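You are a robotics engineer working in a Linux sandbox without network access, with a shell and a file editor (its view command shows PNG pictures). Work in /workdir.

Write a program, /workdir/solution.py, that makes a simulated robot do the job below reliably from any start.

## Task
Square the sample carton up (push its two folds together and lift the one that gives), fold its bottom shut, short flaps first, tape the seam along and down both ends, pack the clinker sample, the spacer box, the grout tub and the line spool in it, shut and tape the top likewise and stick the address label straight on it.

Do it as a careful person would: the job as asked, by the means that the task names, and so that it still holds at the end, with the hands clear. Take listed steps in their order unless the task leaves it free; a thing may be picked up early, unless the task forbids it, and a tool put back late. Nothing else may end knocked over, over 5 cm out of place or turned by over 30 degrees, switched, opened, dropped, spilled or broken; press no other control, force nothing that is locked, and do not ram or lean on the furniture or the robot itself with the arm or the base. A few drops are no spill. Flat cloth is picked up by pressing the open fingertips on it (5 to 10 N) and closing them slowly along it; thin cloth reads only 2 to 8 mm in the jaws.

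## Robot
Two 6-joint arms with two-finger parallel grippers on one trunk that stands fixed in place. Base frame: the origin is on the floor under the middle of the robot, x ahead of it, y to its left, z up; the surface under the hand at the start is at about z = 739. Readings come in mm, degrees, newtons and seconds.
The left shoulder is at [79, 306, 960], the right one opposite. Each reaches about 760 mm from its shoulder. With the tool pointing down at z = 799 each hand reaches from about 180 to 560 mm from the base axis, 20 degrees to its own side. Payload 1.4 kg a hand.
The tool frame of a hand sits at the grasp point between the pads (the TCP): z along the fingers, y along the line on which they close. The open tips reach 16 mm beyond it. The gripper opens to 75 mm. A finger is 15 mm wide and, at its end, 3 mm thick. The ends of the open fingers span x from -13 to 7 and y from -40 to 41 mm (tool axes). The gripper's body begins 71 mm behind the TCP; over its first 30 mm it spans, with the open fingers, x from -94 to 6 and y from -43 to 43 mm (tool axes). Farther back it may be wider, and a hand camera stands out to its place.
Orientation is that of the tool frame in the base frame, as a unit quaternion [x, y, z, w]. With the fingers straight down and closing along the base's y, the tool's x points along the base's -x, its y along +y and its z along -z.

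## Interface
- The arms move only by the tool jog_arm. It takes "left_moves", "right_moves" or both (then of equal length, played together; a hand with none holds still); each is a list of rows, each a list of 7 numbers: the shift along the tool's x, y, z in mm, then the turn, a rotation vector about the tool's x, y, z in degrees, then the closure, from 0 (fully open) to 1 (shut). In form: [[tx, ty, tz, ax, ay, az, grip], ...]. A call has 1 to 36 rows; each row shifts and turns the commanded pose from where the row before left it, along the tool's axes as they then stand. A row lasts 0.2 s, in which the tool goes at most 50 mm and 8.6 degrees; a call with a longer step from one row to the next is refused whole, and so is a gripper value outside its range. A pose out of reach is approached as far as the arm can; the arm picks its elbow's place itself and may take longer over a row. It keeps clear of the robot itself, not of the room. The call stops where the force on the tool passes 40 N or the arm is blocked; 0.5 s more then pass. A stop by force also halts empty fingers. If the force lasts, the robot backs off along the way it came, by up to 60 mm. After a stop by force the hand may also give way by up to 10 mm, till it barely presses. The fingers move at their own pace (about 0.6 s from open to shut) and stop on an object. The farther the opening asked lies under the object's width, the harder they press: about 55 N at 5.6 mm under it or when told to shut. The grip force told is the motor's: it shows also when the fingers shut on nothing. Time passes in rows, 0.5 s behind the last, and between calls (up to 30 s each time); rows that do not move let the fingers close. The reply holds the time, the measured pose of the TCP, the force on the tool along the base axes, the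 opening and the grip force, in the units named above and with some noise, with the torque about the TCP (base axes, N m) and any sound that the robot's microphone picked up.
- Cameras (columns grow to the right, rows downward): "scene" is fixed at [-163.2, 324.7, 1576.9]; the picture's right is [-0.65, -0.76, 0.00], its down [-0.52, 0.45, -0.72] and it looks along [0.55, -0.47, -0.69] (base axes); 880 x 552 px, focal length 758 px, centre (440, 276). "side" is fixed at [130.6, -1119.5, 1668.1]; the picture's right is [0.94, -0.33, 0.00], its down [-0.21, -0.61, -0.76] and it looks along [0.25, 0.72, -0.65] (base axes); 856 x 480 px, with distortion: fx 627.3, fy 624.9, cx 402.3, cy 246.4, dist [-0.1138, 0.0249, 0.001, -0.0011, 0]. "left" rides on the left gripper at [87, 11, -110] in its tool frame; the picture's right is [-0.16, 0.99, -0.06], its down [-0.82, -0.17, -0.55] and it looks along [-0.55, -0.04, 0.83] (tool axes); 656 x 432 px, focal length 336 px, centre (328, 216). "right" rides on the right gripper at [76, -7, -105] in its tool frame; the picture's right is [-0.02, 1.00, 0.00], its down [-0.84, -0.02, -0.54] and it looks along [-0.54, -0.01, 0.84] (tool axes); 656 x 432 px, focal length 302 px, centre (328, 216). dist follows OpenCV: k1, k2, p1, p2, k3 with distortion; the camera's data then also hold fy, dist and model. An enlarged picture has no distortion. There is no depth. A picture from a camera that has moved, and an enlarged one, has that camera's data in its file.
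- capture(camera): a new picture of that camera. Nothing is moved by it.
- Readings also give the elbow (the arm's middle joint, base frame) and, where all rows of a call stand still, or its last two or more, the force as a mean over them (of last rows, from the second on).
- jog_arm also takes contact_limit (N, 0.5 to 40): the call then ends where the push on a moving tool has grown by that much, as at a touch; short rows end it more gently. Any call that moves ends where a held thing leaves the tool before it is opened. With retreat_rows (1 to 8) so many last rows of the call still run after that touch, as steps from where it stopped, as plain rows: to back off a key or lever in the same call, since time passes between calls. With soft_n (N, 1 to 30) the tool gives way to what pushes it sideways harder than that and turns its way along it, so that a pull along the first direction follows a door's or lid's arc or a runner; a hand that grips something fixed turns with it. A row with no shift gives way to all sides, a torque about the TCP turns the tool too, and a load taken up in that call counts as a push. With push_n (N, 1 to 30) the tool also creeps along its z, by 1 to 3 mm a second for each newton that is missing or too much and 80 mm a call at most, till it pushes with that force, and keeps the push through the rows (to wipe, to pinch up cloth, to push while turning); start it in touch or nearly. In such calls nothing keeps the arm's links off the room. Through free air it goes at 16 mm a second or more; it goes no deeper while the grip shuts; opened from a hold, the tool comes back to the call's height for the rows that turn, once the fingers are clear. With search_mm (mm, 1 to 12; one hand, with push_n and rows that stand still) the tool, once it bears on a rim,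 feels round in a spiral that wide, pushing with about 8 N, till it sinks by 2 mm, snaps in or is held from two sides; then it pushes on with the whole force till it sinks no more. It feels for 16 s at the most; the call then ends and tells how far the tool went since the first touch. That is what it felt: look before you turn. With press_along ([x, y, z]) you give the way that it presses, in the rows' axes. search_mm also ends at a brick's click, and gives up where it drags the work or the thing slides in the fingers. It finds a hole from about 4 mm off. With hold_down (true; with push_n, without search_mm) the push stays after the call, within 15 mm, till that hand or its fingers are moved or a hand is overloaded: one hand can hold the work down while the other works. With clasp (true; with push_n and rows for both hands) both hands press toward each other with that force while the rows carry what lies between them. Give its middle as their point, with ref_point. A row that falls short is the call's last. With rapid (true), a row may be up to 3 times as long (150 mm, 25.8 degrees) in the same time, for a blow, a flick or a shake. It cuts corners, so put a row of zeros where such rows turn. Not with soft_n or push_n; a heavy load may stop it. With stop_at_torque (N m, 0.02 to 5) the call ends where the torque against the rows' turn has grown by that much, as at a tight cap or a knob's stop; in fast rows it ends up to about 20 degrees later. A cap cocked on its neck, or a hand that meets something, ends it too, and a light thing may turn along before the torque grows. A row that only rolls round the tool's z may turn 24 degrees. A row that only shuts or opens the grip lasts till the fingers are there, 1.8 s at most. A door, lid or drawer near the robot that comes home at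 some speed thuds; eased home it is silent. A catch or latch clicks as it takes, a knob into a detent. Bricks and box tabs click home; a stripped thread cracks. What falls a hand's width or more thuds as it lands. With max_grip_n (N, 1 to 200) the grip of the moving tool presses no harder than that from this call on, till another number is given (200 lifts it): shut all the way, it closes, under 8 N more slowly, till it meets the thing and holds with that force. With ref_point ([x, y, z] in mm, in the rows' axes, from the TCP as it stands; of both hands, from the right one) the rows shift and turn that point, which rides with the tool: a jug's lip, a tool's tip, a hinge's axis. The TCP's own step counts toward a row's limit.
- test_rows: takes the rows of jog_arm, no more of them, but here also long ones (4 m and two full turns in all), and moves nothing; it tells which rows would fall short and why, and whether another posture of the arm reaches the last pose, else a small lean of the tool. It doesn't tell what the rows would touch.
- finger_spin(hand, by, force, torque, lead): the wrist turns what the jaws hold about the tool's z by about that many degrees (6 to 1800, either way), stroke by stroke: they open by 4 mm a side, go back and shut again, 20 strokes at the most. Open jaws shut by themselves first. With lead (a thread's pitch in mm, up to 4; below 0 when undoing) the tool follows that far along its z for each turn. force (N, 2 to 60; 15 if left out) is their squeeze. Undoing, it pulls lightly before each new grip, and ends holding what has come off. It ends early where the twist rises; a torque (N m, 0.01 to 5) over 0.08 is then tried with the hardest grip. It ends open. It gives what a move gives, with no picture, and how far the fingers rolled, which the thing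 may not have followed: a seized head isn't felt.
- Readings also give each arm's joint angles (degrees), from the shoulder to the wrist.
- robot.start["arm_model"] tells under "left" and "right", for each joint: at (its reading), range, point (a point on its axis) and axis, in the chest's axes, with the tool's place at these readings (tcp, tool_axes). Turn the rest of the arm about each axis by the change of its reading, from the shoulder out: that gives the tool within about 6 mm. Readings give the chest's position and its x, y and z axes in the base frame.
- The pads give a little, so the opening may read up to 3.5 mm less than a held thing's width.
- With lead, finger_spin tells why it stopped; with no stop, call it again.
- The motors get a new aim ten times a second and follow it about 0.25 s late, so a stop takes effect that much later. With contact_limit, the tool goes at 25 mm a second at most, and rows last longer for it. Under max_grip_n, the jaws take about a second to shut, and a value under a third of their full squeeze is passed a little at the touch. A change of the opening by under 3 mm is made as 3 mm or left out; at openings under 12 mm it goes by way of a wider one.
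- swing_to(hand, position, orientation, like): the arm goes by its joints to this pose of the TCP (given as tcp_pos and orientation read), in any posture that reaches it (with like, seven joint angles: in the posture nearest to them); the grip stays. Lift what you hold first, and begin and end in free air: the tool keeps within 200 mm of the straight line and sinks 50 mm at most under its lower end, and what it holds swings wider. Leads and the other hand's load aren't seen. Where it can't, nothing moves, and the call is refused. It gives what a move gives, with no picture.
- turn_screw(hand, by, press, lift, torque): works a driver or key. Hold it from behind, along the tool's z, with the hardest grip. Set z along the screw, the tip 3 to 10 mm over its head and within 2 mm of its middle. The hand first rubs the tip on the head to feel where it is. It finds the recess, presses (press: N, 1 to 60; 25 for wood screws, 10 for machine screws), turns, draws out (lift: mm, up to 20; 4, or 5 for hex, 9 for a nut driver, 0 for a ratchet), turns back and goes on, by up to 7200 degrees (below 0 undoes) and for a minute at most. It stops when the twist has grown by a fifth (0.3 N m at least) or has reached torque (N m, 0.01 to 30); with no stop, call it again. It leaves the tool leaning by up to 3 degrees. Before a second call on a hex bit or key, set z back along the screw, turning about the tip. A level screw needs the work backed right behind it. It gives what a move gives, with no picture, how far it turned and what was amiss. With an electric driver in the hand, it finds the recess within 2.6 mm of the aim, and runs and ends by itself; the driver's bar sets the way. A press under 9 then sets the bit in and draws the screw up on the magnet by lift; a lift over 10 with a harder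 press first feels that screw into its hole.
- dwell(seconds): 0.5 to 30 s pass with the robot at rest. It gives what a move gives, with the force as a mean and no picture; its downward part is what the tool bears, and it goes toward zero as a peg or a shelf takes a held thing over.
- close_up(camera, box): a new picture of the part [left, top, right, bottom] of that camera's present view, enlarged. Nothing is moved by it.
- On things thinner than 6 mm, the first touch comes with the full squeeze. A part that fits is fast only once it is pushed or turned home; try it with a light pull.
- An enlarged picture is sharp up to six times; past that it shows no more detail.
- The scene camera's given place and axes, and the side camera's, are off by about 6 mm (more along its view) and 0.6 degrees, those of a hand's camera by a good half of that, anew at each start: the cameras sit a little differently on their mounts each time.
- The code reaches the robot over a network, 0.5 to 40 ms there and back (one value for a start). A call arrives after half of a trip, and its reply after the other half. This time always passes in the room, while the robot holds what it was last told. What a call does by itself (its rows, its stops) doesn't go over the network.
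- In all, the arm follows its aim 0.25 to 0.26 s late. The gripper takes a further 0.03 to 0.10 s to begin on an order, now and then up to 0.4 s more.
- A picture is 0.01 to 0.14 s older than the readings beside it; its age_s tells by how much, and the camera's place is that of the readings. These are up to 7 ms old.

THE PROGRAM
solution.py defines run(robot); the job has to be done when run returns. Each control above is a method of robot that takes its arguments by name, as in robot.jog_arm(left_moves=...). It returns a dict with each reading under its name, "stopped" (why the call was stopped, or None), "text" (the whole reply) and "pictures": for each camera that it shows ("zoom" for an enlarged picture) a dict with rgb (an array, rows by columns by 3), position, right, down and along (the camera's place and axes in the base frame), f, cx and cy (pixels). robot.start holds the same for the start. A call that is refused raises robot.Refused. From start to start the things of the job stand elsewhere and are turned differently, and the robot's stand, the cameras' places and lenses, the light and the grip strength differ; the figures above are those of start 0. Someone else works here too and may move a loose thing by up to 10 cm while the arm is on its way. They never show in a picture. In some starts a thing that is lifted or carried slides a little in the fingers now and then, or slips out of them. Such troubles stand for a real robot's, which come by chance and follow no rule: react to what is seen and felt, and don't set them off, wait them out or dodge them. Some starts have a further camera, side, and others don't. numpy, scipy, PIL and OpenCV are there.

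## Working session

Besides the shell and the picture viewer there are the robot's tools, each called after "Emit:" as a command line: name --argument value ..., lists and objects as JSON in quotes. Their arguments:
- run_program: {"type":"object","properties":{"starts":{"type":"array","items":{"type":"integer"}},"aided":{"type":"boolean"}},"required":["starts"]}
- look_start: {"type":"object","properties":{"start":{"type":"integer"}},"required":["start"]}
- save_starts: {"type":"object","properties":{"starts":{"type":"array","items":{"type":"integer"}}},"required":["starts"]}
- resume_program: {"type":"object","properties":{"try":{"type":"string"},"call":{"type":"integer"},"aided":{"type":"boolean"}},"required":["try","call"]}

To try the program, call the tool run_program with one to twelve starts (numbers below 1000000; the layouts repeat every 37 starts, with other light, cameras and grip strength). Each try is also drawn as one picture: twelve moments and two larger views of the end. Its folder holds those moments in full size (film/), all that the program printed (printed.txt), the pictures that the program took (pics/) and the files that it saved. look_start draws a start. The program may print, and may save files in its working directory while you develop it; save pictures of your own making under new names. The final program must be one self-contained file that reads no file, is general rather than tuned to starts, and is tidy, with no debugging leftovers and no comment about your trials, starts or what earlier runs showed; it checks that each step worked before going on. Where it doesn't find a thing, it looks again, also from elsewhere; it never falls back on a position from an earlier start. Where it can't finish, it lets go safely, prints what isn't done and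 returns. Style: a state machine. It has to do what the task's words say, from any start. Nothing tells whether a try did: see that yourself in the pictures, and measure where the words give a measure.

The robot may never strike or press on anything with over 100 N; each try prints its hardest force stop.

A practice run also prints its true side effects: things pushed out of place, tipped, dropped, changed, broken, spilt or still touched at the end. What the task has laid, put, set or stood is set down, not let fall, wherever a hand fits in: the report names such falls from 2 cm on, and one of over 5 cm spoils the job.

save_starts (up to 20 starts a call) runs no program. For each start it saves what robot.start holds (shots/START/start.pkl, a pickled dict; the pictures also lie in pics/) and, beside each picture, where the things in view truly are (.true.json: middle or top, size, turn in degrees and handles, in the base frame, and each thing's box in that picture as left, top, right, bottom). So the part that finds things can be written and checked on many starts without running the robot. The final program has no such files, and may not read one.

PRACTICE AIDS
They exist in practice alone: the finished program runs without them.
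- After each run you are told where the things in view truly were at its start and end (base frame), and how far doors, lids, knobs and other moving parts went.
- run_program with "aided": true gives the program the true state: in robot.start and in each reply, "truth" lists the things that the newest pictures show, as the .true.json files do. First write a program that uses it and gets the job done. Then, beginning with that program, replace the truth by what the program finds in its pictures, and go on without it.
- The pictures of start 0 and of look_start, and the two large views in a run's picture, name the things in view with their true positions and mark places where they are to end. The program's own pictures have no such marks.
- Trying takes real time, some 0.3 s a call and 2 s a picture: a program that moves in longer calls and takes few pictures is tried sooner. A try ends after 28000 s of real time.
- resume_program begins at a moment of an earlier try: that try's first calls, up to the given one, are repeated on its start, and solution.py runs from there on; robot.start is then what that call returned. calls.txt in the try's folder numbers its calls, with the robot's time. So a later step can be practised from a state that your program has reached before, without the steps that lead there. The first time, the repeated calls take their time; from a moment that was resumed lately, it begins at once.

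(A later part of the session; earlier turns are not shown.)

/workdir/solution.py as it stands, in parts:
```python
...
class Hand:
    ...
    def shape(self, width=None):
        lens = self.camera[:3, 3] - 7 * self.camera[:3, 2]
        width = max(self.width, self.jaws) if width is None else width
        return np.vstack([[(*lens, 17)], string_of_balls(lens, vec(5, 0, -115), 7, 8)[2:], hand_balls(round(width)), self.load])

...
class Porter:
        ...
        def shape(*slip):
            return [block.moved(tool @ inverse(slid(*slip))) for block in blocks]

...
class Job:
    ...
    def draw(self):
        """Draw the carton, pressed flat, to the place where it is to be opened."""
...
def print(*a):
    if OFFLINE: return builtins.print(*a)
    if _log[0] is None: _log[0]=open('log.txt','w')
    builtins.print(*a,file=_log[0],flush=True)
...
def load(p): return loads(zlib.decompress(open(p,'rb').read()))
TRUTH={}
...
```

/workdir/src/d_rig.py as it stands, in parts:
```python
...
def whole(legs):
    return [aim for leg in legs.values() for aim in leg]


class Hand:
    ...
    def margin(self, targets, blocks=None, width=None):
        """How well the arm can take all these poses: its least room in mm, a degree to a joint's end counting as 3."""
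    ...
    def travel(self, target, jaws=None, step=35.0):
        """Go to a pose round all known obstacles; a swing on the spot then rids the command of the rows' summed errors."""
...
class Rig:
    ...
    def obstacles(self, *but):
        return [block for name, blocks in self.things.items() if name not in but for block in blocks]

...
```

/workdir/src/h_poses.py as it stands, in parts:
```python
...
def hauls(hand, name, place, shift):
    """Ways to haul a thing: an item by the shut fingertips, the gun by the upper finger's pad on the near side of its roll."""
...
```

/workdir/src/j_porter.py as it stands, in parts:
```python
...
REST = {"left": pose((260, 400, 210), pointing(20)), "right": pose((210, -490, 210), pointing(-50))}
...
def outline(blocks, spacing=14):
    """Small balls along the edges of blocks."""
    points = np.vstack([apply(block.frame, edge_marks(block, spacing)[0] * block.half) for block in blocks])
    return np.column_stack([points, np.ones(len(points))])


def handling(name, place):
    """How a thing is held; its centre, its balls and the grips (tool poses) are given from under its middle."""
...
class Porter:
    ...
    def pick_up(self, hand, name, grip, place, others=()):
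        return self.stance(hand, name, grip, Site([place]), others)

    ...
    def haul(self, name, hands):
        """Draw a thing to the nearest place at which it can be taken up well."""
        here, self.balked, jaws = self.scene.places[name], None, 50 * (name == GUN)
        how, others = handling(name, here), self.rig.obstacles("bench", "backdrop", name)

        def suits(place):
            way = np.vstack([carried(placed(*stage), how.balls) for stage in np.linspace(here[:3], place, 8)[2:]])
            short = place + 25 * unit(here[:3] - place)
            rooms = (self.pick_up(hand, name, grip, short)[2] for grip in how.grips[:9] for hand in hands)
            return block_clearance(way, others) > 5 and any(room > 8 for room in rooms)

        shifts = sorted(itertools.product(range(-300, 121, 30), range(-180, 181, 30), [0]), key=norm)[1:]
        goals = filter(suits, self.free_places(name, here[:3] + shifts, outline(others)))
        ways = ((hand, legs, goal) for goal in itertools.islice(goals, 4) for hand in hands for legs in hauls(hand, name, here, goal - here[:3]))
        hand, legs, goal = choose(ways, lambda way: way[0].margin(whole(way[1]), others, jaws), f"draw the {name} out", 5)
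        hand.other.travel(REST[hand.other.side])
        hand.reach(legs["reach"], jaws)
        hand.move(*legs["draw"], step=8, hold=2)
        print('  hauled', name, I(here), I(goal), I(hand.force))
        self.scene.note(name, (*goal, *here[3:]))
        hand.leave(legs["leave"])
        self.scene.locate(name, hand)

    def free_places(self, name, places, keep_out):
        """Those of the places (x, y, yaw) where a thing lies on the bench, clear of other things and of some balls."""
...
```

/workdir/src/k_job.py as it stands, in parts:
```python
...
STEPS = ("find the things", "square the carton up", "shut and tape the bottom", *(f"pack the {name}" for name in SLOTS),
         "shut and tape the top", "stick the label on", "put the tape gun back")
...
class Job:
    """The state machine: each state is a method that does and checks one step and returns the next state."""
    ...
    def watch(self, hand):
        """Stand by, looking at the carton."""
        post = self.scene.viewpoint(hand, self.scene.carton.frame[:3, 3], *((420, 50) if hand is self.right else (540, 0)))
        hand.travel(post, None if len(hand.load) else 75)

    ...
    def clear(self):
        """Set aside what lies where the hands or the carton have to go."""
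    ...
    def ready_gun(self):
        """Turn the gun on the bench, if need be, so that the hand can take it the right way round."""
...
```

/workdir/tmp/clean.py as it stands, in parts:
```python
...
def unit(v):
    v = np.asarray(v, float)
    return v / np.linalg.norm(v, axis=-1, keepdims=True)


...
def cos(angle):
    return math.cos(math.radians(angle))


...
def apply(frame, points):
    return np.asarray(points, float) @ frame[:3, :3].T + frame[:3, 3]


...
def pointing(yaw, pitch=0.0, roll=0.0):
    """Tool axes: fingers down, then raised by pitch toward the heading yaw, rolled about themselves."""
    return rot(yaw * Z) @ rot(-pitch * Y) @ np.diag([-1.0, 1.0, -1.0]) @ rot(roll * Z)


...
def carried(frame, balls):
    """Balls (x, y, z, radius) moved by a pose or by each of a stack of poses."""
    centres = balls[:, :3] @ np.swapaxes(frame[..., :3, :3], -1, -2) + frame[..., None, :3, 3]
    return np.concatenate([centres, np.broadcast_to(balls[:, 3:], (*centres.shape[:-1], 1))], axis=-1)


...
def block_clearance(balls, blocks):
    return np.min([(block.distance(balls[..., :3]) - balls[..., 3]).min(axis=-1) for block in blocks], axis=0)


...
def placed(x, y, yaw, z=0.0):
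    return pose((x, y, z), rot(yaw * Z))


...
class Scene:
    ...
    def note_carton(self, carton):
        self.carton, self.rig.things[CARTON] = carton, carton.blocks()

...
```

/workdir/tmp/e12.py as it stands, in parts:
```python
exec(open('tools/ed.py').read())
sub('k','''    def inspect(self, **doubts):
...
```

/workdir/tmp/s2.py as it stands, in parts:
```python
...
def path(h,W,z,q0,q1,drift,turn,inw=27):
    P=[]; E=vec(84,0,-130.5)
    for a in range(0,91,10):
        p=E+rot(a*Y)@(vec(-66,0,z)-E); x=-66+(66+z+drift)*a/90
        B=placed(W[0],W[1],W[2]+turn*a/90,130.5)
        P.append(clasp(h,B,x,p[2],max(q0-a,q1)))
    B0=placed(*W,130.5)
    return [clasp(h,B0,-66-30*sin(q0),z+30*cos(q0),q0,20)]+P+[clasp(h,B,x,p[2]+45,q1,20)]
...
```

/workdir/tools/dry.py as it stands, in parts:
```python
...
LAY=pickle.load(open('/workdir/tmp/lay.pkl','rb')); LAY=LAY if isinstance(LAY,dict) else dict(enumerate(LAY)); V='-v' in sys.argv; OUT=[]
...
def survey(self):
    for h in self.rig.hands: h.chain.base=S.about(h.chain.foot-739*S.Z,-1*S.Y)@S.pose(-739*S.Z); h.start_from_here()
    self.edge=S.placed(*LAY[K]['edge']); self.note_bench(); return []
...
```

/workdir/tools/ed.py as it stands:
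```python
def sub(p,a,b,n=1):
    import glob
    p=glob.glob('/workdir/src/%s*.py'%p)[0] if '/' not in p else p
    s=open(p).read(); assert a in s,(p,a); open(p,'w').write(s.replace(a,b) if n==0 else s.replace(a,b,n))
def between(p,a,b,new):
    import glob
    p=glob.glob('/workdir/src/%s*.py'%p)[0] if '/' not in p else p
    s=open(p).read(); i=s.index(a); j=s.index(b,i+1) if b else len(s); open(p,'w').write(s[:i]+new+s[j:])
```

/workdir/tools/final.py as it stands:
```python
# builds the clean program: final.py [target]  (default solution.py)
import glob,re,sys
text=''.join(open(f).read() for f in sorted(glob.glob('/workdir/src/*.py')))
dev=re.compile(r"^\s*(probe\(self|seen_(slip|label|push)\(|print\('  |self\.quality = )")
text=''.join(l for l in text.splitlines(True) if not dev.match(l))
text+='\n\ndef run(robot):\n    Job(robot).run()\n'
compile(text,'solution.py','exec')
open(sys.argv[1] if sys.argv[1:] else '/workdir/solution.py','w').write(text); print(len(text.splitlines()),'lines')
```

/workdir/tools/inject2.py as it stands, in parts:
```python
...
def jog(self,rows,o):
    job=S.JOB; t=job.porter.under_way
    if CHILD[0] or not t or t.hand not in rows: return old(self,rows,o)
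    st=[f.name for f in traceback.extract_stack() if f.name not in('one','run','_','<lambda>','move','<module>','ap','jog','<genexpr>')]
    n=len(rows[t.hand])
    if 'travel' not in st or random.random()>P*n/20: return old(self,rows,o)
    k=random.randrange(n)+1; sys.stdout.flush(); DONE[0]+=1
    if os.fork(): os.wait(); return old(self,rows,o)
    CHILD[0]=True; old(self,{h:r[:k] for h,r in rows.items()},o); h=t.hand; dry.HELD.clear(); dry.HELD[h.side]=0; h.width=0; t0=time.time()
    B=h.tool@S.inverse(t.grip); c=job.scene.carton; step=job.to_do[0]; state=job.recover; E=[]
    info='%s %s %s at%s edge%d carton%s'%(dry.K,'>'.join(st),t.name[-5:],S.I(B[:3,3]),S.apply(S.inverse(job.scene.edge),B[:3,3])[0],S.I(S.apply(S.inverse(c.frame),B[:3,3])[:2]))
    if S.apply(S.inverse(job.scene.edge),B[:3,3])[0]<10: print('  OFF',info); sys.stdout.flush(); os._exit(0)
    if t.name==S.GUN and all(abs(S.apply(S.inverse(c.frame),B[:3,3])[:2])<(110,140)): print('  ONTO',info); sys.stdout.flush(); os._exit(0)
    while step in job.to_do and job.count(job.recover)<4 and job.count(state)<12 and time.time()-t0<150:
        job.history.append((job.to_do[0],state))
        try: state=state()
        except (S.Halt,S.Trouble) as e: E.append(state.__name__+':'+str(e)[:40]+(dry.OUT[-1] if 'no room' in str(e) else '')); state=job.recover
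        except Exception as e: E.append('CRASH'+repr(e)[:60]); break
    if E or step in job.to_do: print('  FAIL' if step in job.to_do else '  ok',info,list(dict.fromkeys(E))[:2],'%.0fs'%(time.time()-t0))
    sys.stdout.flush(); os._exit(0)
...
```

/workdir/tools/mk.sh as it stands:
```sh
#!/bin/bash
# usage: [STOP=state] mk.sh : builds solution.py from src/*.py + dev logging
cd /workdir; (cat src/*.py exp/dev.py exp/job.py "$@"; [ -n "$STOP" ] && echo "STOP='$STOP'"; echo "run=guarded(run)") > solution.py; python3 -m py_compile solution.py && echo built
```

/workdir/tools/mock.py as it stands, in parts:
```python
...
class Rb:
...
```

```bash
cd /workdir && grep -n "^def hauls" -A26 src/*.py | cut -d- -f3- | cut -c1-170; sed -i "s|if E or step in job.to_do: print('  FAIL'|if step in job.to_do: import pickle; pickle.dump((job.scene.places,job.rig.things,job.scene.edge,job.scene.carton,job.work_place,t.name),open('/workdir/tmp/inj_%d_%d.pkl'%(dry.K,DONE[0]),'wb')); info+=S.I(job.scene.places[t.name])\n    if E or step in job.to_do: print('  FAIL'|" tools/inject2.py; export PYTHONWARNINGS=ignore; rm -f tmp/inj_*.pkl; sed -i "s|if os.fork(): os.wait(); return old(self,rows,o)|if os.environ.get('ONLY','') not in t.name: return old(self,rows,o)\n    if os.fork(): os.wait(); return old(self,rows,o)|" tools/inject2.py; export ONLY=gun; (timeout 400 python3 -u tools/inject2.py 0.7 4 12 > tmp/inj1.txt 2>&1 & timeout 400 python3 -u tools/inject2.py 0.7 1 3 > tmp/inj2.txt 2>&1; wait); grep -h FAIL tmp/inj1.txt tmp/inj2.txt | cut -c1-200; ls tmp/inj_*; grep -n "def draw" tools/draw.py
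```

```text
src/h_poses.py:216:def hauls(hand, name, place, shift):
    """Ways to haul a thing: an item by the shut fingertips, the gun by the upper finger's pad on the near side of its roll."""
    yaw = hand.bearing(place[:3])
    if name == GUN:
        for pitch, roll in itertools.product((40, 45, 50, 56), (90, -90)):
            axes, point = pointing(yaw, pitch, roll), apply(placed(*place[:2], yaw), (50 * cos(pitch) - 55, 0, 52))
            yield hauling(hand, point, shift, axes, TIP + 25 * np.sign(axes[2, 1]) * Y, 7)
    else:
        for pitch, aside, roll in itertools.product((25, 40, 55), (0, -30, 30), (0, 90, -90)):
            yield hauling(hand, vec(*place[:2], place[-1] + 2), shift, pointing(yaw + aside, pitch, roll), TIP, 5)


def peeling(hand, place, pitch, twist):
    """The legs of taking the label by its free end and peeling it off the feeder; twist turns the tool against the label."""
    def at(x, z):
        return on(hand, placed(*place, 75), (x, 0, z), pointing(0, pitch) @ twist)

    return {"reach": [at(-88, 22), at(-70, 8), at(-44, 0)], "peel": [at(-42, 15), at(-35, 40), at(-20, 70), at(-10, 100), at(-10, 140)]}


def laying(hand, box, pitch, twist):
    """The legs of laying the label beside the seam, far end first, and of drawing the fingers out from under it."""
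    def at(y, height):
        return on(hand, box, (LABEL[0], y, TOP + height), pointing(-90, pitch) @ twist)

    return {"reach": [at(44, 100)], "lay": [at(44 - height ** 2 / 220, height) for height in (55, 40, 25, 12, 5)],
            "open": [at(44, 9)], "leave": [at(100, 9), at(150, 45)]}
  FAIL 4 tape>travel e gun at(597 -509 167) edge379 carton(-48 -307)(597 -509 115 0) ['ready_gun:no roomR:gun/0'] 1s
  FAIL 4 tape>travel e gun at(550 -517 126) edge332 carton(-92 -289)(550 -517 91 0) ['ready_gun:no roomR:gun/0'] 1s
  FAIL 12 tape>travel e gun at(612 -477 196) edge385 carton(-18 -289)(612 -477 119 0) ['ready_gun:no room[draw the tape  -3 r#4/10:cam-carton]'] 1s
  FAIL 1 tape>travel e gun at(603 -471 155) edge238 carton(-59 -290)(603 -471 105 0) ['ready_gun:no roomR:gun/0'] 1s
  FAIL 1 tape>travel e gun at(615 -465 110) edge251 carton(-45 -292)(615 -465 114 0) ['ready_gun:no roomR:gun/0'] 1s
  FAIL 3 tape>travel e gun at(616 -465 201) edge388 carton(-8 -281)(616 -465 120 0) ['ready_gun:no room[draw the tape  -8 r#0/10:cam-carton]'] 1s
tmp/inj_12_2.pkl
tmp/inj_1_11.pkl
tmp/inj_1_2.pkl
tmp/inj_3_2.pkl
tmp/inj_4_10.pkl
tmp/inj_4_2.pkl
5:def draw(things,edge,title,balls=()):
```

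```bash
cd /workdir && cat > tmp/ij.py <<'E'
import sys,glob,pickle; sys.path[:0]=['/workdir/tools','/workdir']
import solution as S, draw as DR, cv2, numpy as np
I=[]
for f in sorted(glob.glob('tmp/inj_*.pkl')):
    places,things,edge,carton,wp,name=pickle.load(open(f,'rb')); I.append(DR.draw(things,edge,f[8:-4]))
m=np.vstack([np.hstack(I[:2]),np.hstack(I[2:4]),np.hstack(I[4:6])]); print(m.shape); cv2.imwrite('tmp/m.jpg',cv2.resize(m,(1000,1000*m.shape[0]//m.shape[1]),interpolation=cv2.INTER_AREA))
E
python3 tmp/ij.py
```

```text
(666, 828, 3)
```

View /workdir/tmp/m.jpg

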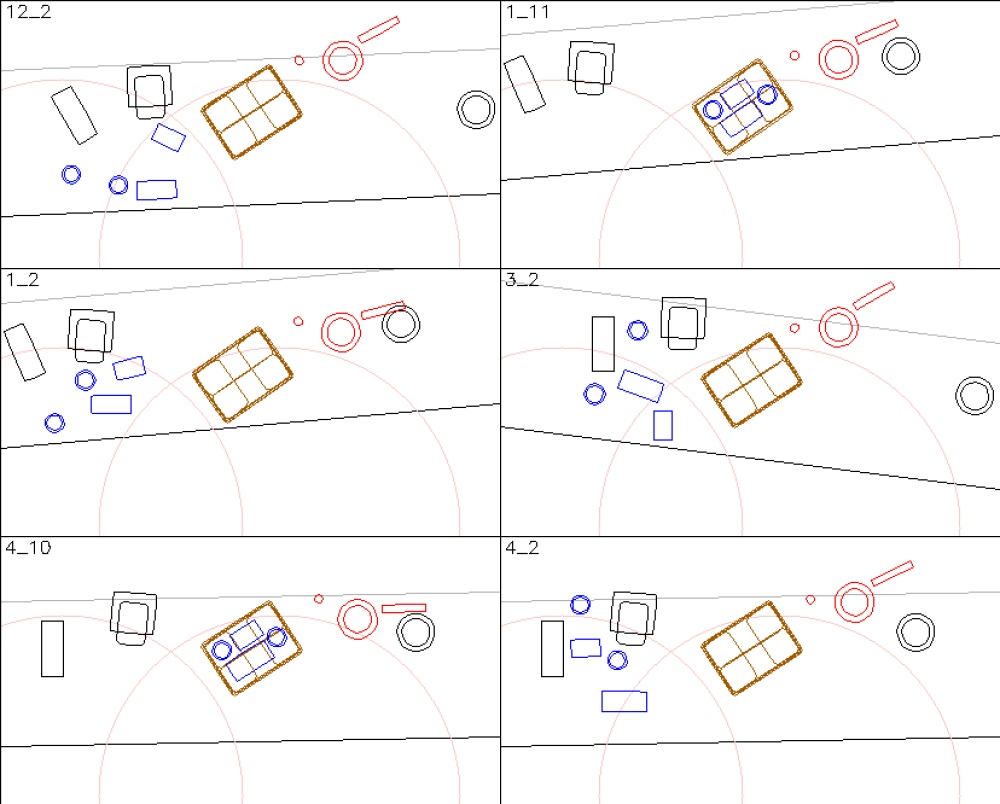

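```bash
cd /workdir && cat > tmp/ij2.py <<'E'
import sys,glob,pickle,itertools,time; sys.path[:0]=['/workdir/tools','/workdir']
a=sys.argv[1:]; sys.argv=sys.argv[:1]
import dry; from dry import S,Rb,LAY,OUT; import numpy as np
def setup(f):
    places,things,edge,carton,wp,name=pickle.load(open(f,'rb')); dry.K=int(f.split('_')[1]); dry.HELD.clear(); OUT.clear()
    job=S.JOB=S.Job(Rb(dry.K)); job.scene.survey(); job.scene.places.update(places); job.rig.things.update(things); job.scene.note_carton(carton); job.work_place=wp
    job.left.travel(S.REST['left']); job.watch(job.right); return job,name
if __name__=='__main__':
  for f in sorted(glob.glob('tmp/inj_*.pkl')):
    job,name=setup(f); P=job.porter; hand=job.right; here=job.scene.places[name]; how=S.handling(name,here); others=job.rig.obstacles('bench','backdrop',name)
    shifts=sorted(itertools.product(range(-300,121,30),range(-180,181,30),[0]),key=S.norm)[1:]
    R=[]
    for place in {tuple(p):p for p in P.free_places(name,here[:3]+shifts,S.outline(others))}.values():
        way=np.vstack([S.carried(S.placed(*s),how.balls) for s in np.linspace(here[:3],place,8)[2:]]); c=S.block_clearance(way,others)
        if c<-20: continue
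        short=place+25*S.unit(here[:3]-place); room=max(P.pick_up(hand,name,g,short)[2] for g in how.grips)
        if room<-3: continue
        m=max(hand.margin(S.whole(l),others,50) for l in S.hauls(hand,name,here,place-here[:3]))
        R.append('%s c%d r%d m%d'%(S.I((place-here[:3])[:2]),c,room,m))
    print(f,len(R),*R[:9],sep=' | ')
E
python3 tmp/ij2.py; grep -n "^def hauling" -A12 src/h_poses.py
```

```text
tmp/inj_12_2.pkl | 41 | (-150 -60) c35 r12 m-3 | (-150 -90) c57 r10 m-3 | (-180 -30) c8 r18 m-3 | (-180 -60) c27 r17 m-3 | (-180 -90) c47 r14 m-3 | (-210 0) c-8 r18 m-7 | (-210 -30) c2 r18 m-3 | (-180 -120) c58 r10 m-2 | (-210 -60) c23 r18 m-3
tmp/inj_1_11.pkl | 0
tmp/inj_1_2.pkl | 1 | (0 90) c-6 r3 m-10
tmp/inj_3_2.pkl | 34 | (-180 -60) c17 r17 m-10 | (-180 -90) c36 r14 m-8 | (-210 0) c-13 r18 m-8 | (-210 -30) c-7 r18 m-9 | (-210 -60) c12 r18 m-8 | (-210 -90) c29 r18 m-8 | (-240 0) c-8 r18 m-12 | (-240 -30) c-8 r18 m-11 | (-240 30) c-14 r18 m-8
tmp/inj_4_10.pkl | 0
tmp/inj_4_2.pkl | 11 | (-210 60) c-10 r18 m1 | (-240 60) c-8 r18 m2 | (-240 90) c-11 r18 m-3 | (-270 60) c-9 r18 m-4 | (-270 90) c-11 r18 m-19 | (-270 120) c-10 r18 m-102 | (-300 60) c-7 r18 m-34 | (-300 90) c-9 r18 m-103 | (-300 120) c-13 r18 m-108
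206:def hauling(hand, point, shift, axes, spot, down):
207-    """The legs of shifting a thing over the bench by a spot of the hand that bears on a point of its top."""
208-    def at(share, up=0, force=(0, 0, 0)):
209-        return touching(hand, point + share * shift + up * Z, axes, force, spot)
210-
211-    pull = down * (0.57 * unit(shift) - Z)
212-    return {"reach": [at(0, 70), at(0, 8)], "draw": [at(0, 0, -down * Z), *(at(share, 0, pull) for share in np.linspace(0, 1, 5))],
213-            "leave": [at(1), at(1, 70)]}
214-
215-
216-def hauls(hand, name, place, shift):
217-    """Ways to haul a thing: an item by the shut fingertips, the gun by the upper finger's pad on the near side of its roll."""
218-    yaw = hand.bearing(place[:3])
```

```bash
cd /workdir && cat > tmp/e13.py <<'E'
exec(open('tools/ed.py').read())
sub('h','''        for pitch, roll in itertools.product((40, 45, 50, 56), (90, -90)):
            axes, point = pointing(yaw, pitch, roll), apply(placed(*place[:2], yaw), (50 * cos(pitch) - 55, 0, 52))
''','''        for aside, pitch, roll in itertools.product((0, 15, -15, 30), (40, 45, 50, 56), (90, -90)):
            axes, point = pointing(yaw + aside, pitch, roll), apply(placed(*place[:2], yaw + aside), (50 * cos(pitch) - 55, 0, 52))
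''')
sub('j_p','''        """Draw a thing to the nearest place at which it can be taken up well."""''','''        """Draw a thing to the nearest place at which it can be taken up well, at need brushing past its neighbours."""''')
sub('j_p','''        def suits(place):
            way = np.vstack([carried(placed(*stage)''','''        def suits(place, berth):
            way = np.vstack([carried(placed(*stage)''')
sub('j_p','block_clearance(way, others) > 5 and any','block_clearance(way, others) > berth and any')
sub('j_p','''        goals = filter(suits, self.free_places(name, here[:3] + shifts, outline(others)))
''','''        goals = (place for berth in (5, -14) for place in self.free_places(name, here[:3] + shifts, outline(others)) if suits(place, berth))
''')
E
python3 tmp/e13.py && tools/mk.sh && cat > tmp/ij3.py <<'E'
import sys; sys.path.insert(0,'/workdir/tmp')
from ij2 import *
for f in sorted(glob.glob('tmp/inj_*.pkl')):
    job,name=setup(f); t0=time.time(); r='ok'; job.to_do=list(S.STEPS[2:])
    try:
        for n in range(5):
            if job.ready_gun()!=job.ready_gun: break
    except (S.Halt,S.Trouble) as e: r='FAIL %s'%e
    print(f,r,n,S.I(job.scene.places[name]),*OUT[-3:],'%.0fs'%(time.time()-t0))
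E
python3 tmp/ij3.py
```

```text
built
tmp/inj_12_2.pkl ok 2 (462 -537 59 0) R:gun/10 3s
tmp/inj_1_11.pkl FAIL no room 0 (615 -465 114 0) 0s
tmp/inj_1_2.pkl FAIL no room 0 (603 -471 105 0) 0s
tmp/inj_3_2.pkl ok 2 (376 -525 100 0) R:gun/0 2s
tmp/inj_4_10.pkl FAIL no room 0 (550 -517 91 0) 0s
tmp/inj_4_2.pkl ok 1 (387 -449 115 0) 0s
```

```bash
cd /workdir && python3 tools/final.py && cp solution.py old/clean_119.py && rm -rf old/src_119 && cp -r src old/src_119; grep -c "probe\|seen_\|TRUTH" solution.py
```

```text
2689 lines
0
```

Emit:
run_program --starts '[301,308,309,310,311,312,313,314,315,316,317,318]'

```text
start 301: the program ran to its end; ended at 1885 s after 1543 calls; force stops 0; side effects: none; picture: runs/119_start301/film.png
truly, at the start (base frame, mm): sample carton middle [442.0, -138.0, 744.0], turned -100.0 degrees; clinker sample middle [339.0, 53.0, 754.0], turned -102.0 degrees; sample carton inside top [398.0, -131.0, 826.0], turned -100.0 degrees; spacer box middle [470.0, 28.0, 759.0], turned 0.0 degrees; grout tub middle [336.0, 240.0, 762.0], turned -161.0 degrees; line spool middle [459.0, 159.0, 760.0], turned 166.0 degrees; address label middle [568.0, 96.0, 817.0], turned -88.0 degrees; sample carton front bottom flap middle [352.0, -123.0, 744.0], turned to 0.0 degrees (shut 90.0, open 0.0); sample carton left bottom flap middle [361.0, -94.0, 751.0], turned to 0.0 degrees (shut 90.0, open 0.0); sample carton back bottom flap middle [325.0, -281.0, 753.0], turned to 0.0 degrees (shut 90.0, open 0.0); sample carton right bottom flap middle [324.0, -311.0, 747.0], turned to -0.0 degrees (shut 90.0, open 0.0); sample carton left wall middle [447.0, -108.0, 751.0], turned to 2.0 degrees (shut 90.0, open 0.0); sample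 carton back wall middle [415.0, -296.0, 753.0], turned to 178.0 degrees (shut 90.0, open 0.0); sample carton right wall middle [410.0, -326.0, 747.0], turned to 2.0 degrees (shut 90.0, open 0.0); crayon pack middle [493.0, 303.0, 753.0], turned -6.0 degrees; sample carton left top flap middle [533.0, -123.0, 751.0], turned to 0.0 degrees (shut 90.0, open 0.0)
truly, at the end (base frame, mm): sample carton middle [529.0, -185.0, 794.0], turned -56.0 degrees; clinker sample middle [428.0, -225.0, 762.0], turned 122.0 degrees; sample carton inside top [461.0, -231.0, 750.0], turned -56.0 degrees; spacer box middle [495.0, -211.0, 766.0], turned 122.0 degrees; grout tub middle [486.0, -298.0, 769.0], turned 143.0 degrees; line spool middle [450.0, -147.0, 767.0], turned -11.0 degrees; address label middle [423.0, -249.0, 847.0], turned -147.0 degrees; crayon pack middle [493.0, 303.0, 753.0], turned -6.0 degrees; sample carton back wall middle [389.0, -271.0, 794.0], turned to 87.8 degrees (shut 90.0, open 0.0); sample carton back top flap middle [423.0, -248.0, 845.0], turned to 90.2 degrees (shut 90.0, open 0.0); red tape gun middle [481.0, -581.0, 771.0], turned 6.0 degrees; sample carton right top flap middle [500.0, -286.0, 841.0], turned to 89.9 degrees (shut 90.0, open 0.0); sample carton back bottom flap middle [423.0, -248.0, 744.0], turned to 90.0 degrees (shut 90.0, open 0.0); sample carton right wall middle [521.0, -321.0, 794.0], turned to 92.2 degrees (shut 90.0, open 0.0); sample carton left top flap middle [418.0, -170.0, 841.0], turned to 89.9 degrees (shut 90.0, open 0.0); sample carton front top flap middle [495.0, -208.0, 845.0], turned to 90.2 degrees (shut 90.0, open 0.0)
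truly, parts that move: sample carton front bottom flap turns from 90 (shut) to 0 (open) degrees: 0 at the start, -21.7 to 90.3 on the way, 90 at the end; sample carton left bottom flap turns from 90 (shut) to 0 (open) degrees: 0 at the start, -1.3 to 127.8 on the way, 89.7 at the end; sample carton back bottom flap turns from 90 (shut) to 0 (open) degrees: 0 at the start, -20.3 to 90.3 on the way, 90 at the end; sample carton right bottom flap turns from 90 (shut) to 0 (open) degrees: -0 at the start, -0.7 to 125.6 on the way, 89.7 at the end; sample carton left wall turns from 90 (shut) to 0 (open) degrees: 2 at the start, 2 to 135 on the way, 92.2 at the end; sample carton back wall turns from 90 (shut) to 0 (open) degrees: 178 at the start, 45 to 178 on the way, 87.8 at the end; sample carton right wall turns from 90 (shut) to 0 (open) degrees: 2 at the start, 2 to 135 on the way, 92.2 at the end; sample carton left top flap turns from 90 (shut) to 0 (open) degrees: 0 at the start, -0.2 to 124 on the way, 89.9 at the end
The carton is packed, taped and labelled.

start 308: the program ran to its end; ended at 1736 s after 1441 calls; force stops 0; side effects: none; picture: runs/119_start308/film.png
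truly, at the start (base frame, mm): sample carton middle [385.0, -173.0, 747.0], turned -101.0 degrees; clinker sample middle [256.0, 38.0, 759.0], turned 93.0 degrees; sample carton inside top [341.0, -164.0, 829.0], turned -101.0 degrees; spacer box middle [399.0, 6.0, 763.0], turned -115.0 degrees; grout tub middle [269.0, 143.0, 765.0], turned 172.0 degrees; line spool middle [298.0, 273.0, 762.0], turned -78.0 degrees; address label middle [512.0, 56.0, 821.0], turned -87.0 degrees; sample carton left bottom flap middle [305.0, -126.0, 754.0], turned to 0.0 degrees (shut 90.0, open 0.0); sample carton front bottom flap middle [296.0, -155.0, 747.0], turned to 0.0 degrees (shut 90.0, open 0.0); sample carton left wall middle [391.0, -143.0, 754.0], turned to 2.0 degrees (shut 90.0, open 0.0); sample carton back bottom flap middle [265.0, -312.0, 757.0], turned to 0.0 degrees (shut 90.0, open 0.0); sample carton left top flap middle [477.0, -160.0, 754.0], turned to 0.0 degrees (shut 90.0, open 0.0); sample carton front top flap middle [475.0, -190.0, 747.0], turned to 0.0 degrees (shut 90.0, open 0.0); sample carton back wall middle [355.0, -330.0, 757.0], turned to 178.0 degrees (shut 90.0, open 0.0); crayon pack middle [457.0, 259.0, 757.0], turned 28.0 degrees; sample carton right bottom flap middle [263.0, -342.0, 750.0], turned to -0.0 degrees (shut 90.0, open 0.0)
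truly, at the end (base frame, mm): sample carton middle [543.0, -176.0, 798.0], turned -54.0 degrees; clinker sample middle [437.0, -216.0, 766.0], turned 125.0 degrees; sample carton inside top [476.0, -224.0, 753.0], turned -54.0 degrees; spacer box middle [509.0, -200.0, 770.0], turned -54.0 degrees; grout tub middle [503.0, -283.0, 772.0], turned 13.0 degrees; line spool middle [469.0, -142.0, 770.0], turned -61.0 degrees; address label middle [440.0, -241.0, 851.0], turned -145.0 degrees; crayon pack middle [457.0, 259.0, 757.0], turned 28.0 degrees; sample carton back wall middle [406.0, -266.0, 798.0], turned to 87.8 degrees (shut 90.0, open 0.0); red tape gun middle [457.0, -604.0, 775.0], turned -38.0 degrees; sample carton back top flap middle [439.0, -243.0, 849.0], turned to 90.2 degrees (shut 90.0, open 0.0); sample carton right top flap middle [518.0, -278.0, 845.0], turned to 89.9 degrees (shut 90.0, open 0.0); sample carton back bottom flap middle [439.0, -243.0, 747.0], turned to 90.0 degrees (shut 90.0, open 0.0); sample carton right wall middle [540.0, -312.0, 798.0], turned to 92.2 degrees (shut 90.0, open 0.0); sample carton left top flap middle [431.0, -164.0, 845.0], turned to 89.9 degrees (shut 90.0, open 0.0); sample carton right bottom flap middle [518.0, -278.0, 751.0], turned to 89.7 degrees (shut 90.0, open 0.0)
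truly, parts that move: sample carton left bottom flap turns from 90 (shut) to 0 (open) degrees: 0 at the start, -0.6 to 126.5 on the way, 89.7 at the end; sample carton front bottom flap turns from 90 (shut) to 0 (open) degrees: 0 at the start, -21.3 to 90.3 on the way, 90 at the end; sample carton left wall turns from 90 (shut) to 0 (open) degrees: 2 at the start, 2 to 135 on the way, 92.2 at the end; sample carton back bottom flap turns from 90 (shut) to 0 (open) degrees: 0 at the start, -20.6 to 90.3 on the way, 90 at the end; sample carton left top flap turns from 90 (shut) to 0 (open) degrees: 0 at the start, -3 to 122 on the way, 89.9 at the end; sample carton front top flap turns from 90 (shut) to 0 (open) degrees: 0 at the start, -20.3 to 90.3 on the way, 90.2 at the end; sample carton back wall turns from 90 (shut) to 0 (open) degrees: 178 at the start, 45 to 178 on the way, 87.8 at the end; sample carton right bottom flap turns from 90 (shut) to 0 (open) degrees: -0 at the start, -0 to 125.9 on the way, 89.7 at the end
The carton is packed, taped and labelled.

start 309: the program ran to its end; ended at 1628 s after 1363 calls; force stops 0; side effects: none; picture: runs/119_start309/film.png
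truly, at the start (base frame, mm): clinker sample middle [396.0, 40.0, 746.0], turned 93.0 degrees; sample carton inside top [388.0, -210.0, 817.0], turned -91.0 degrees; spacer box middle [555.0, 14.0, 752.0], turned 4.0 degrees; grout tub middle [470.0, 186.0, 751.0], turned -150.0 degrees; line spool middle [346.0, 216.0, 753.0], turned -103.0 degrees; address label middle [588.0, 133.0, 809.0], turned -103.0 degrees; sample carton left bottom flap middle [346.0, -179.0, 742.0], turned to 0.0 degrees (shut 90.0, open 0.0); sample carton front bottom flap middle [341.0, -209.0, 735.0], turned to 0.0 degrees (shut 90.0, open 0.0); sample carton left wall middle [433.0, -181.0, 742.0], turned to 2.0 degrees (shut 90.0, open 0.0); sample carton back bottom flap middle [338.0, -369.0, 745.0], turned to 0.0 degrees (shut 90.0, open 0.0); crayon pack middle [554.0, 296.0, 745.0], turned 9.0 degrees; sample carton left top flap middle [521.0, -183.0, 742.0], turned to 0.0 degrees (shut 90.0, open 0.0); sample carton front top flap middle [524.0, -213.0, 735.0], turned to 0.0 degrees (shut 90.0, open 0.0); sample carton right bottom flap middle [341.0, -399.0, 738.0], turned to -0.0 degrees (shut 90.0, open 0.0); sample carton back wall middle [429.0, -371.0, 745.0], turned to 178.0 degrees (shut 90.0, open 0.0); sample carton right wall middle [428.0, -402.0, 738.0], turned to 2.0 degrees (shut 90.0, open 0.0)
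truly, at the end (base frame, mm): sample carton middle [535.0, -172.0, 786.0], turned -54.0 degrees; clinker sample middle [433.0, -217.0, 753.0], turned 125.0 degrees; sample carton inside top [469.0, -221.0, 741.0], turned -54.0 degrees; spacer box middle [503.0, -203.0, 757.0], turned 125.0 degrees; grout tub middle [502.0, -288.0, 758.0], turned 140.0 degrees; line spool middle [460.0, -139.0, 760.0], turned -23.0 degrees; address label middle [434.0, -244.0, 839.0], turned -144.0 degrees; red tape gun middle [458.0, -545.0, 763.0], turned -18.0 degrees; sample carton back wall middle [401.0, -266.0, 786.0], turned to 88.7 degrees (shut 90.0, open 0.0); sample carton back top flap middle [434.0, -242.0, 837.0], turned to 90.2 degrees (shut 90.0, open 0.0); crayon pack middle [554.0, 296.0, 745.0], turned 9.0 degrees; sample carton right top flap middle [511.0, -276.0, 833.0], turned to 89.9 degrees (shut 90.0, open 0.0); spare tape roll middle [452.0, -729.0, 757.0], turned -94.0 degrees; sample carton back bottom flap middle [434.0, -242.0, 735.0], turned to 90.0 degrees (shut 90.0, open 0.0); sample carton right wall middle [534.0, -310.0, 786.0], turned to 91.3 degrees (shut 90.0, open 0.0); sample carton left top flap middle [425.0, -162.0, 833.0], turned to 89.9 degrees (shut 90.0, open 0.0)
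truly, parts that move: sample carton left bottom flap turns from 90 (shut) to 0 (open) degrees: 0 at the start, -0.9 to 125.8 on the way, 89.7 at the end; sample carton front bottom flap turns from 90 (shut) to 0 (open) degrees: 0 at the start, -21.2 to 90.3 on the way, 90 at the end; sample carton left wall turns from 90 (shut) to 0 (open) degrees: 2 at the start, 2 to 135 on the way, 91.3 at the end; sample carton back bottom flap turns from 90 (shut) to 0 (open) degrees: 0 at the start, -21.2 to 90.3 on the way, 90 at the end; sample carton left top flap turns from 90 (shut) to 0 (open) degrees: 0 at the start, -1.4 to 121.2 on the way, 89.9 at the end; sample carton front top flap turns from 90 (shut) to 0 (open) degrees: 0 at the start, -20.5 to 90.3 on the way, 90.2 at the end; sample carton right bottom flap turns from 90 (shut) to 0 (open) degrees: -0 at the start, -0 to 123.5 on the way, 89.7 at the end; sample carton back wall turns from 90 (shut) to 0 (open) degrees: 178 at the start, 45 to 178 on the way, 88.7 at the end
The carton is packed, taped and labelled.

start 310: the program ran to its end; ended at 1732 s after 1497 calls; force stops 0; side effects: none; picture: runs/119_start310/film.png
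truly, at the start (base frame, mm): sample carton middle [432.0, -266.0, 742.0], turned -80.0 degrees; clinker sample middle [327.0, -41.0, 753.0], turned 177.0 degrees; sample carton inside top [388.0, -274.0, 823.0], turned -80.0 degrees; spacer box middle [397.0, 111.0, 756.0], turned -123.0 degrees; grout tub middle [464.0, 24.0, 758.0], turned 41.0 degrees; line spool middle [493.0, 159.0, 757.0], turned -103.0 degrees; address label middle [575.0, 39.0, 815.0], turned -86.0 degrees; sample carton left bottom flap middle [340.0, -252.0, 748.0], turned to 0.0 degrees (shut 90.0, open 0.0); sample carton front bottom flap middle [342.0, -282.0, 742.0], turned to 0.0 degrees (shut 90.0, open 0.0); sample carton left wall middle [426.0, -236.0, 748.0], turned to 2.0 degrees (shut 90.0, open 0.0); sample carton back bottom flap middle [371.0, -440.0, 751.0], turned to 0.0 degrees (shut 90.0, open 0.0); sample carton back wall middle [461.0, -423.0, 751.0], turned to 178.0 degrees (shut 90.0, open 0.0); sample carton right bottom flap middle [380.0, -469.0, 744.0], turned to -0.0 degrees (shut 90.0, open 0.0); sample carton left top flap middle [512.0, -220.0, 748.0], turned to 0.0 degrees (shut 90.0, open 0.0); sample carton front top flap middle [521.0, -249.0, 742.0], turned to 0.0 degrees (shut 90.0, open 0.0); sample carton right wall middle [466.0, -453.0, 744.0], turned to 2.0 degrees (shut 90.0, open 0.0)
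truly, at the end (base frame, mm): sample carton middle [531.0, -186.0, 792.0], turned -57.0 degrees; clinker sample middle [425.0, -221.0, 760.0], turned -58.0 degrees; sample carton inside top [463.0, -230.0, 748.0], turned -57.0 degrees; spacer box middle [492.0, -204.0, 763.0], turned -57.0 degrees; grout tub middle [487.0, -290.0, 765.0], turned -46.0 degrees; address label middle [427.0, -246.0, 845.0], turned -147.0 degrees; sample carton back wall middle [391.0, -269.0, 792.0], turned to 87.8 degrees (shut 90.0, open 0.0); sample carton back top flap middle [425.0, -247.0, 843.0], turned to 90.2 degrees (shut 90.0, open 0.0); crayon pack middle [510.0, 259.0, 752.0], turned 5.0 degrees; sample carton right top flap middle [501.0, -286.0, 839.0], turned to 89.9 degrees (shut 90.0, open 0.0); sample carton back bottom flap middle [425.0, -247.0, 742.0], turned to 90.0 degrees (shut 90.0, open 0.0); sample carton right wall middle [521.0, -321.0, 792.0], turned to 92.2 degrees (shut 90.0, open 0.0); sample carton left top flap middle [421.0, -168.0, 839.0], turned to 89.9 degrees (shut 90.0, open 0.0); red tape gun middle [516.0, -645.0, 769.0], turned -13.0 degrees; sample carton front top flap middle [497.0, -208.0, 843.0], turned to 90.2 degrees (shut 90.0, open 0.0); sample carton left wall middle [400.0, -133.0, 792.0], turned to 92.2 degrees (shut 90.0, open 0.0)
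truly, parts that move: sample carton left bottom flap turns from 90 (shut) to 0 (open) degrees: 0 at the start, 0 to 128.6 on the way, 89.7 at the end; sample carton front bottom flap turns from 90 (shut) to 0 (open) degrees: 0 at the start, -21.8 to 90.3 on the way, 90 at the end; sample carton left wall turns from 90 (shut) to 0 (open) degrees: 2 at the start, 2 to 135 on the way, 92.2 at the end; sample carton back bottom flap turns from 90 (shut) to 0 (open) degrees: 0 at the start, -20.3 to 90.3 on the way, 90 at the end; sample carton back wall turns from 90 (shut) to 0 (open) degrees: 178 at the start, 45 to 178 on the way, 87.8 at the end; sample carton right bottom flap turns from 90 (shut) to 0 (open) degrees: -0 at the start, -1.5 to 126.9 on the way, 89.7 at the end; sample carton left top flap turns from 90 (shut) to 0 (open) degrees: 0 at the start, -2.6 to 123.1 on the way, 89.9 at the end; sample carton front top flap turns from 90 (shut) to 0 (open) degrees: 0 at the start, -20.4 to 90.3 on the way, 90.2 at the end
The carton is packed, taped and labelled.

start 311: the program ran to its end; ended at 1826 s after 1553 calls; force stops 0; side effects: none; picture: runs/119_start311/film.png
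truly, at the start (base frame, mm): sample carton middle [534.0, -186.0, 746.0], turned -82.0 degrees; clinker sample middle [486.0, 136.0, 756.0], turned -152.0 degrees; sample carton inside top [489.0, -192.0, 828.0], turned -82.0 degrees; spacer box middle [386.0, 7.0, 762.0], turned 83.0 degrees; grout tub middle [331.0, 129.0, 765.0], turned 162.0 degrees; line spool middle [351.0, 253.0, 762.0], turned -12.0 degrees; address label middle [569.0, 34.0, 819.0], turned -89.0 degrees; sample carton left bottom flap middle [443.0, -168.0, 753.0], turned to 0.0 degrees (shut 90.0, open 0.0); sample carton front bottom flap middle [443.0, -199.0, 746.0], turned to 0.0 degrees (shut 90.0, open 0.0); sample carton back bottom flap middle [465.0, -357.0, 756.0], turned to 0.0 degrees (shut 90.0, open 0.0); sample carton left wall middle [529.0, -156.0, 753.0], turned to 2.0 degrees (shut 90.0, open 0.0); crayon pack middle [504.0, 281.0, 755.0], turned -7.0 degrees; sample carton right bottom flap middle [473.0, -386.0, 749.0], turned to -0.0 degrees (shut 90.0, open 0.0); label feeder middle [595.0, 35.0, 782.0], turned -89.0 degrees; sample carton back wall middle [555.0, -345.0, 756.0], turned to 178.0 degrees (shut 90.0, open 0.0); sample carton right wall middle [559.0, -375.0, 749.0], turned to 2.0 degrees (shut 90.0, open 0.0)
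truly, at the end (base frame, mm): sample carton middle [556.0, -186.0, 797.0], turned -55.0 degrees; clinker sample middle [450.0, -224.0, 763.0], turned -57.0 degrees; sample carton inside top [489.0, -233.0, 752.0], turned -55.0 degrees; spacer box middle [518.0, -209.0, 769.0], turned -56.0 degrees; grout tub middle [515.0, -292.0, 772.0], turned 138.0 degrees; line spool middle [472.0, -147.0, 769.0], turned 40.0 degrees; address label middle [455.0, -251.0, 849.0], turned -145.0 degrees; crayon pack middle [504.0, 281.0, 755.0], turned -7.0 degrees; sample carton back wall middle [418.0, -274.0, 797.0], turned to 87.8 degrees (shut 90.0, open 0.0); sample carton back top flap middle [451.0, -251.0, 847.0], turned to 90.2 degrees (shut 90.0, open 0.0); red tape gun middle [530.0, -555.0, 773.0], turned 39.0 degrees; sample carton right top flap middle [529.0, -287.0, 844.0], turned to 89.9 degrees (shut 90.0, open 0.0); sample carton back bottom flap middle [451.0, -251.0, 746.0], turned to 90.0 degrees (shut 90.0, open 0.0); sample carton right wall middle [551.0, -322.0, 797.0], turned to 92.2 degrees (shut 90.0, open 0.0); sample carton left top flap middle [445.0, -173.0, 844.0], turned to 89.9 degrees (shut 90.0, open 0.0); sample carton front top flap middle [522.0, -209.0, 847.0], turned to 90.2 degrees (shut 90.0, open 0.0)
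truly, parts that move: sample carton left bottom flap turns from 90 (shut) to 0 (open) degrees: 0 at the start, 0 to 127.4 on the way, 89.7 at the end; sample carton front bottom flap turns from 90 (shut) to 0 (open) degrees: 0 at the start, -21.4 to 90.3 on the way, 90 at the end; sample carton back bottom flap turns from 90 (shut) to 0 (open) degrees: 0 at the start, -20.4 to 90.3 on the way, 90 at the end; sample carton left wall turns from 90 (shut) to 0 (open) degrees: 2 at the start, 2 to 135 on the way, 92.2 at the end; sample carton right bottom flap turns from 90 (shut) to 0 (open) degrees: -0 at the start, -0 to 126.3 on the way, 89.7 at the end; sample carton back wall turns from 90 (shut) to 0 (open) degrees: 178 at the start, 45 to 178 on the way, 87.8 at the end; sample carton right wall turns from 90 (shut) to 0 (open) degrees: 2 at the start, 2 to 135 on the way, 92.2 at the end; sample carton right top flap turns from 90 (shut) to 0 (open) degrees: -0 at the start, -2.7 to 118.8 on the way, 89.9 at the end
Trouble in trying to shut and tape the bottom: something is in the way of the tape gun
The carton is packed, taped and labelled.

start 312: the program ran to its end; ended at 1822 s after 1538 calls; force stops 0; side effects: none; picture: runs/119_start312/film.png
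truly, at the start (base frame, mm): sample carton middle [513.0, -203.0, 735.0], turned -92.0 degrees; clinker sample middle [396.0, 39.0, 745.0], turned -131.0 degrees; sample carton inside top [469.0, -201.0, 816.0], turned -92.0 degrees; spacer box middle [334.0, -189.0, 751.0], turned -124.0 degrees; grout tub middle [298.0, -37.0, 752.0], turned -176.0 degrees; line spool middle [591.0, 129.0, 750.0], turned 29.0 degrees; address label middle [576.0, 26.0, 808.0], turned -90.0 degrees; sample carton front bottom flap middle [422.0, -199.0, 735.0], turned to 0.0 degrees (shut 90.0, open 0.0); sample carton left bottom flap middle [427.0, -169.0, 741.0], turned to 0.0 degrees (shut 90.0, open 0.0); sample carton back bottom flap middle [415.0, -359.0, 744.0], turned to 0.0 degrees (shut 90.0, open 0.0); sample carton right bottom flap middle [418.0, -389.0, 737.0], turned to -0.0 degrees (shut 90.0, open 0.0); sample carton left wall middle [514.0, -173.0, 741.0], turned to 2.0 degrees (shut 90.0, open 0.0); sample carton back wall middle [506.0, -363.0, 744.0], turned to 178.0 degrees (shut 90.0, open 0.0); sample carton right wall middle [505.0, -393.0, 737.0], turned to 2.0 degrees (shut 90.0, open 0.0); crayon pack middle [509.0, 228.0, 744.0], turned 18.0 degrees; sample carton left top flap middle [602.0, -176.0, 741.0], turned to 0.0 degrees (shut 90.0, open 0.0)
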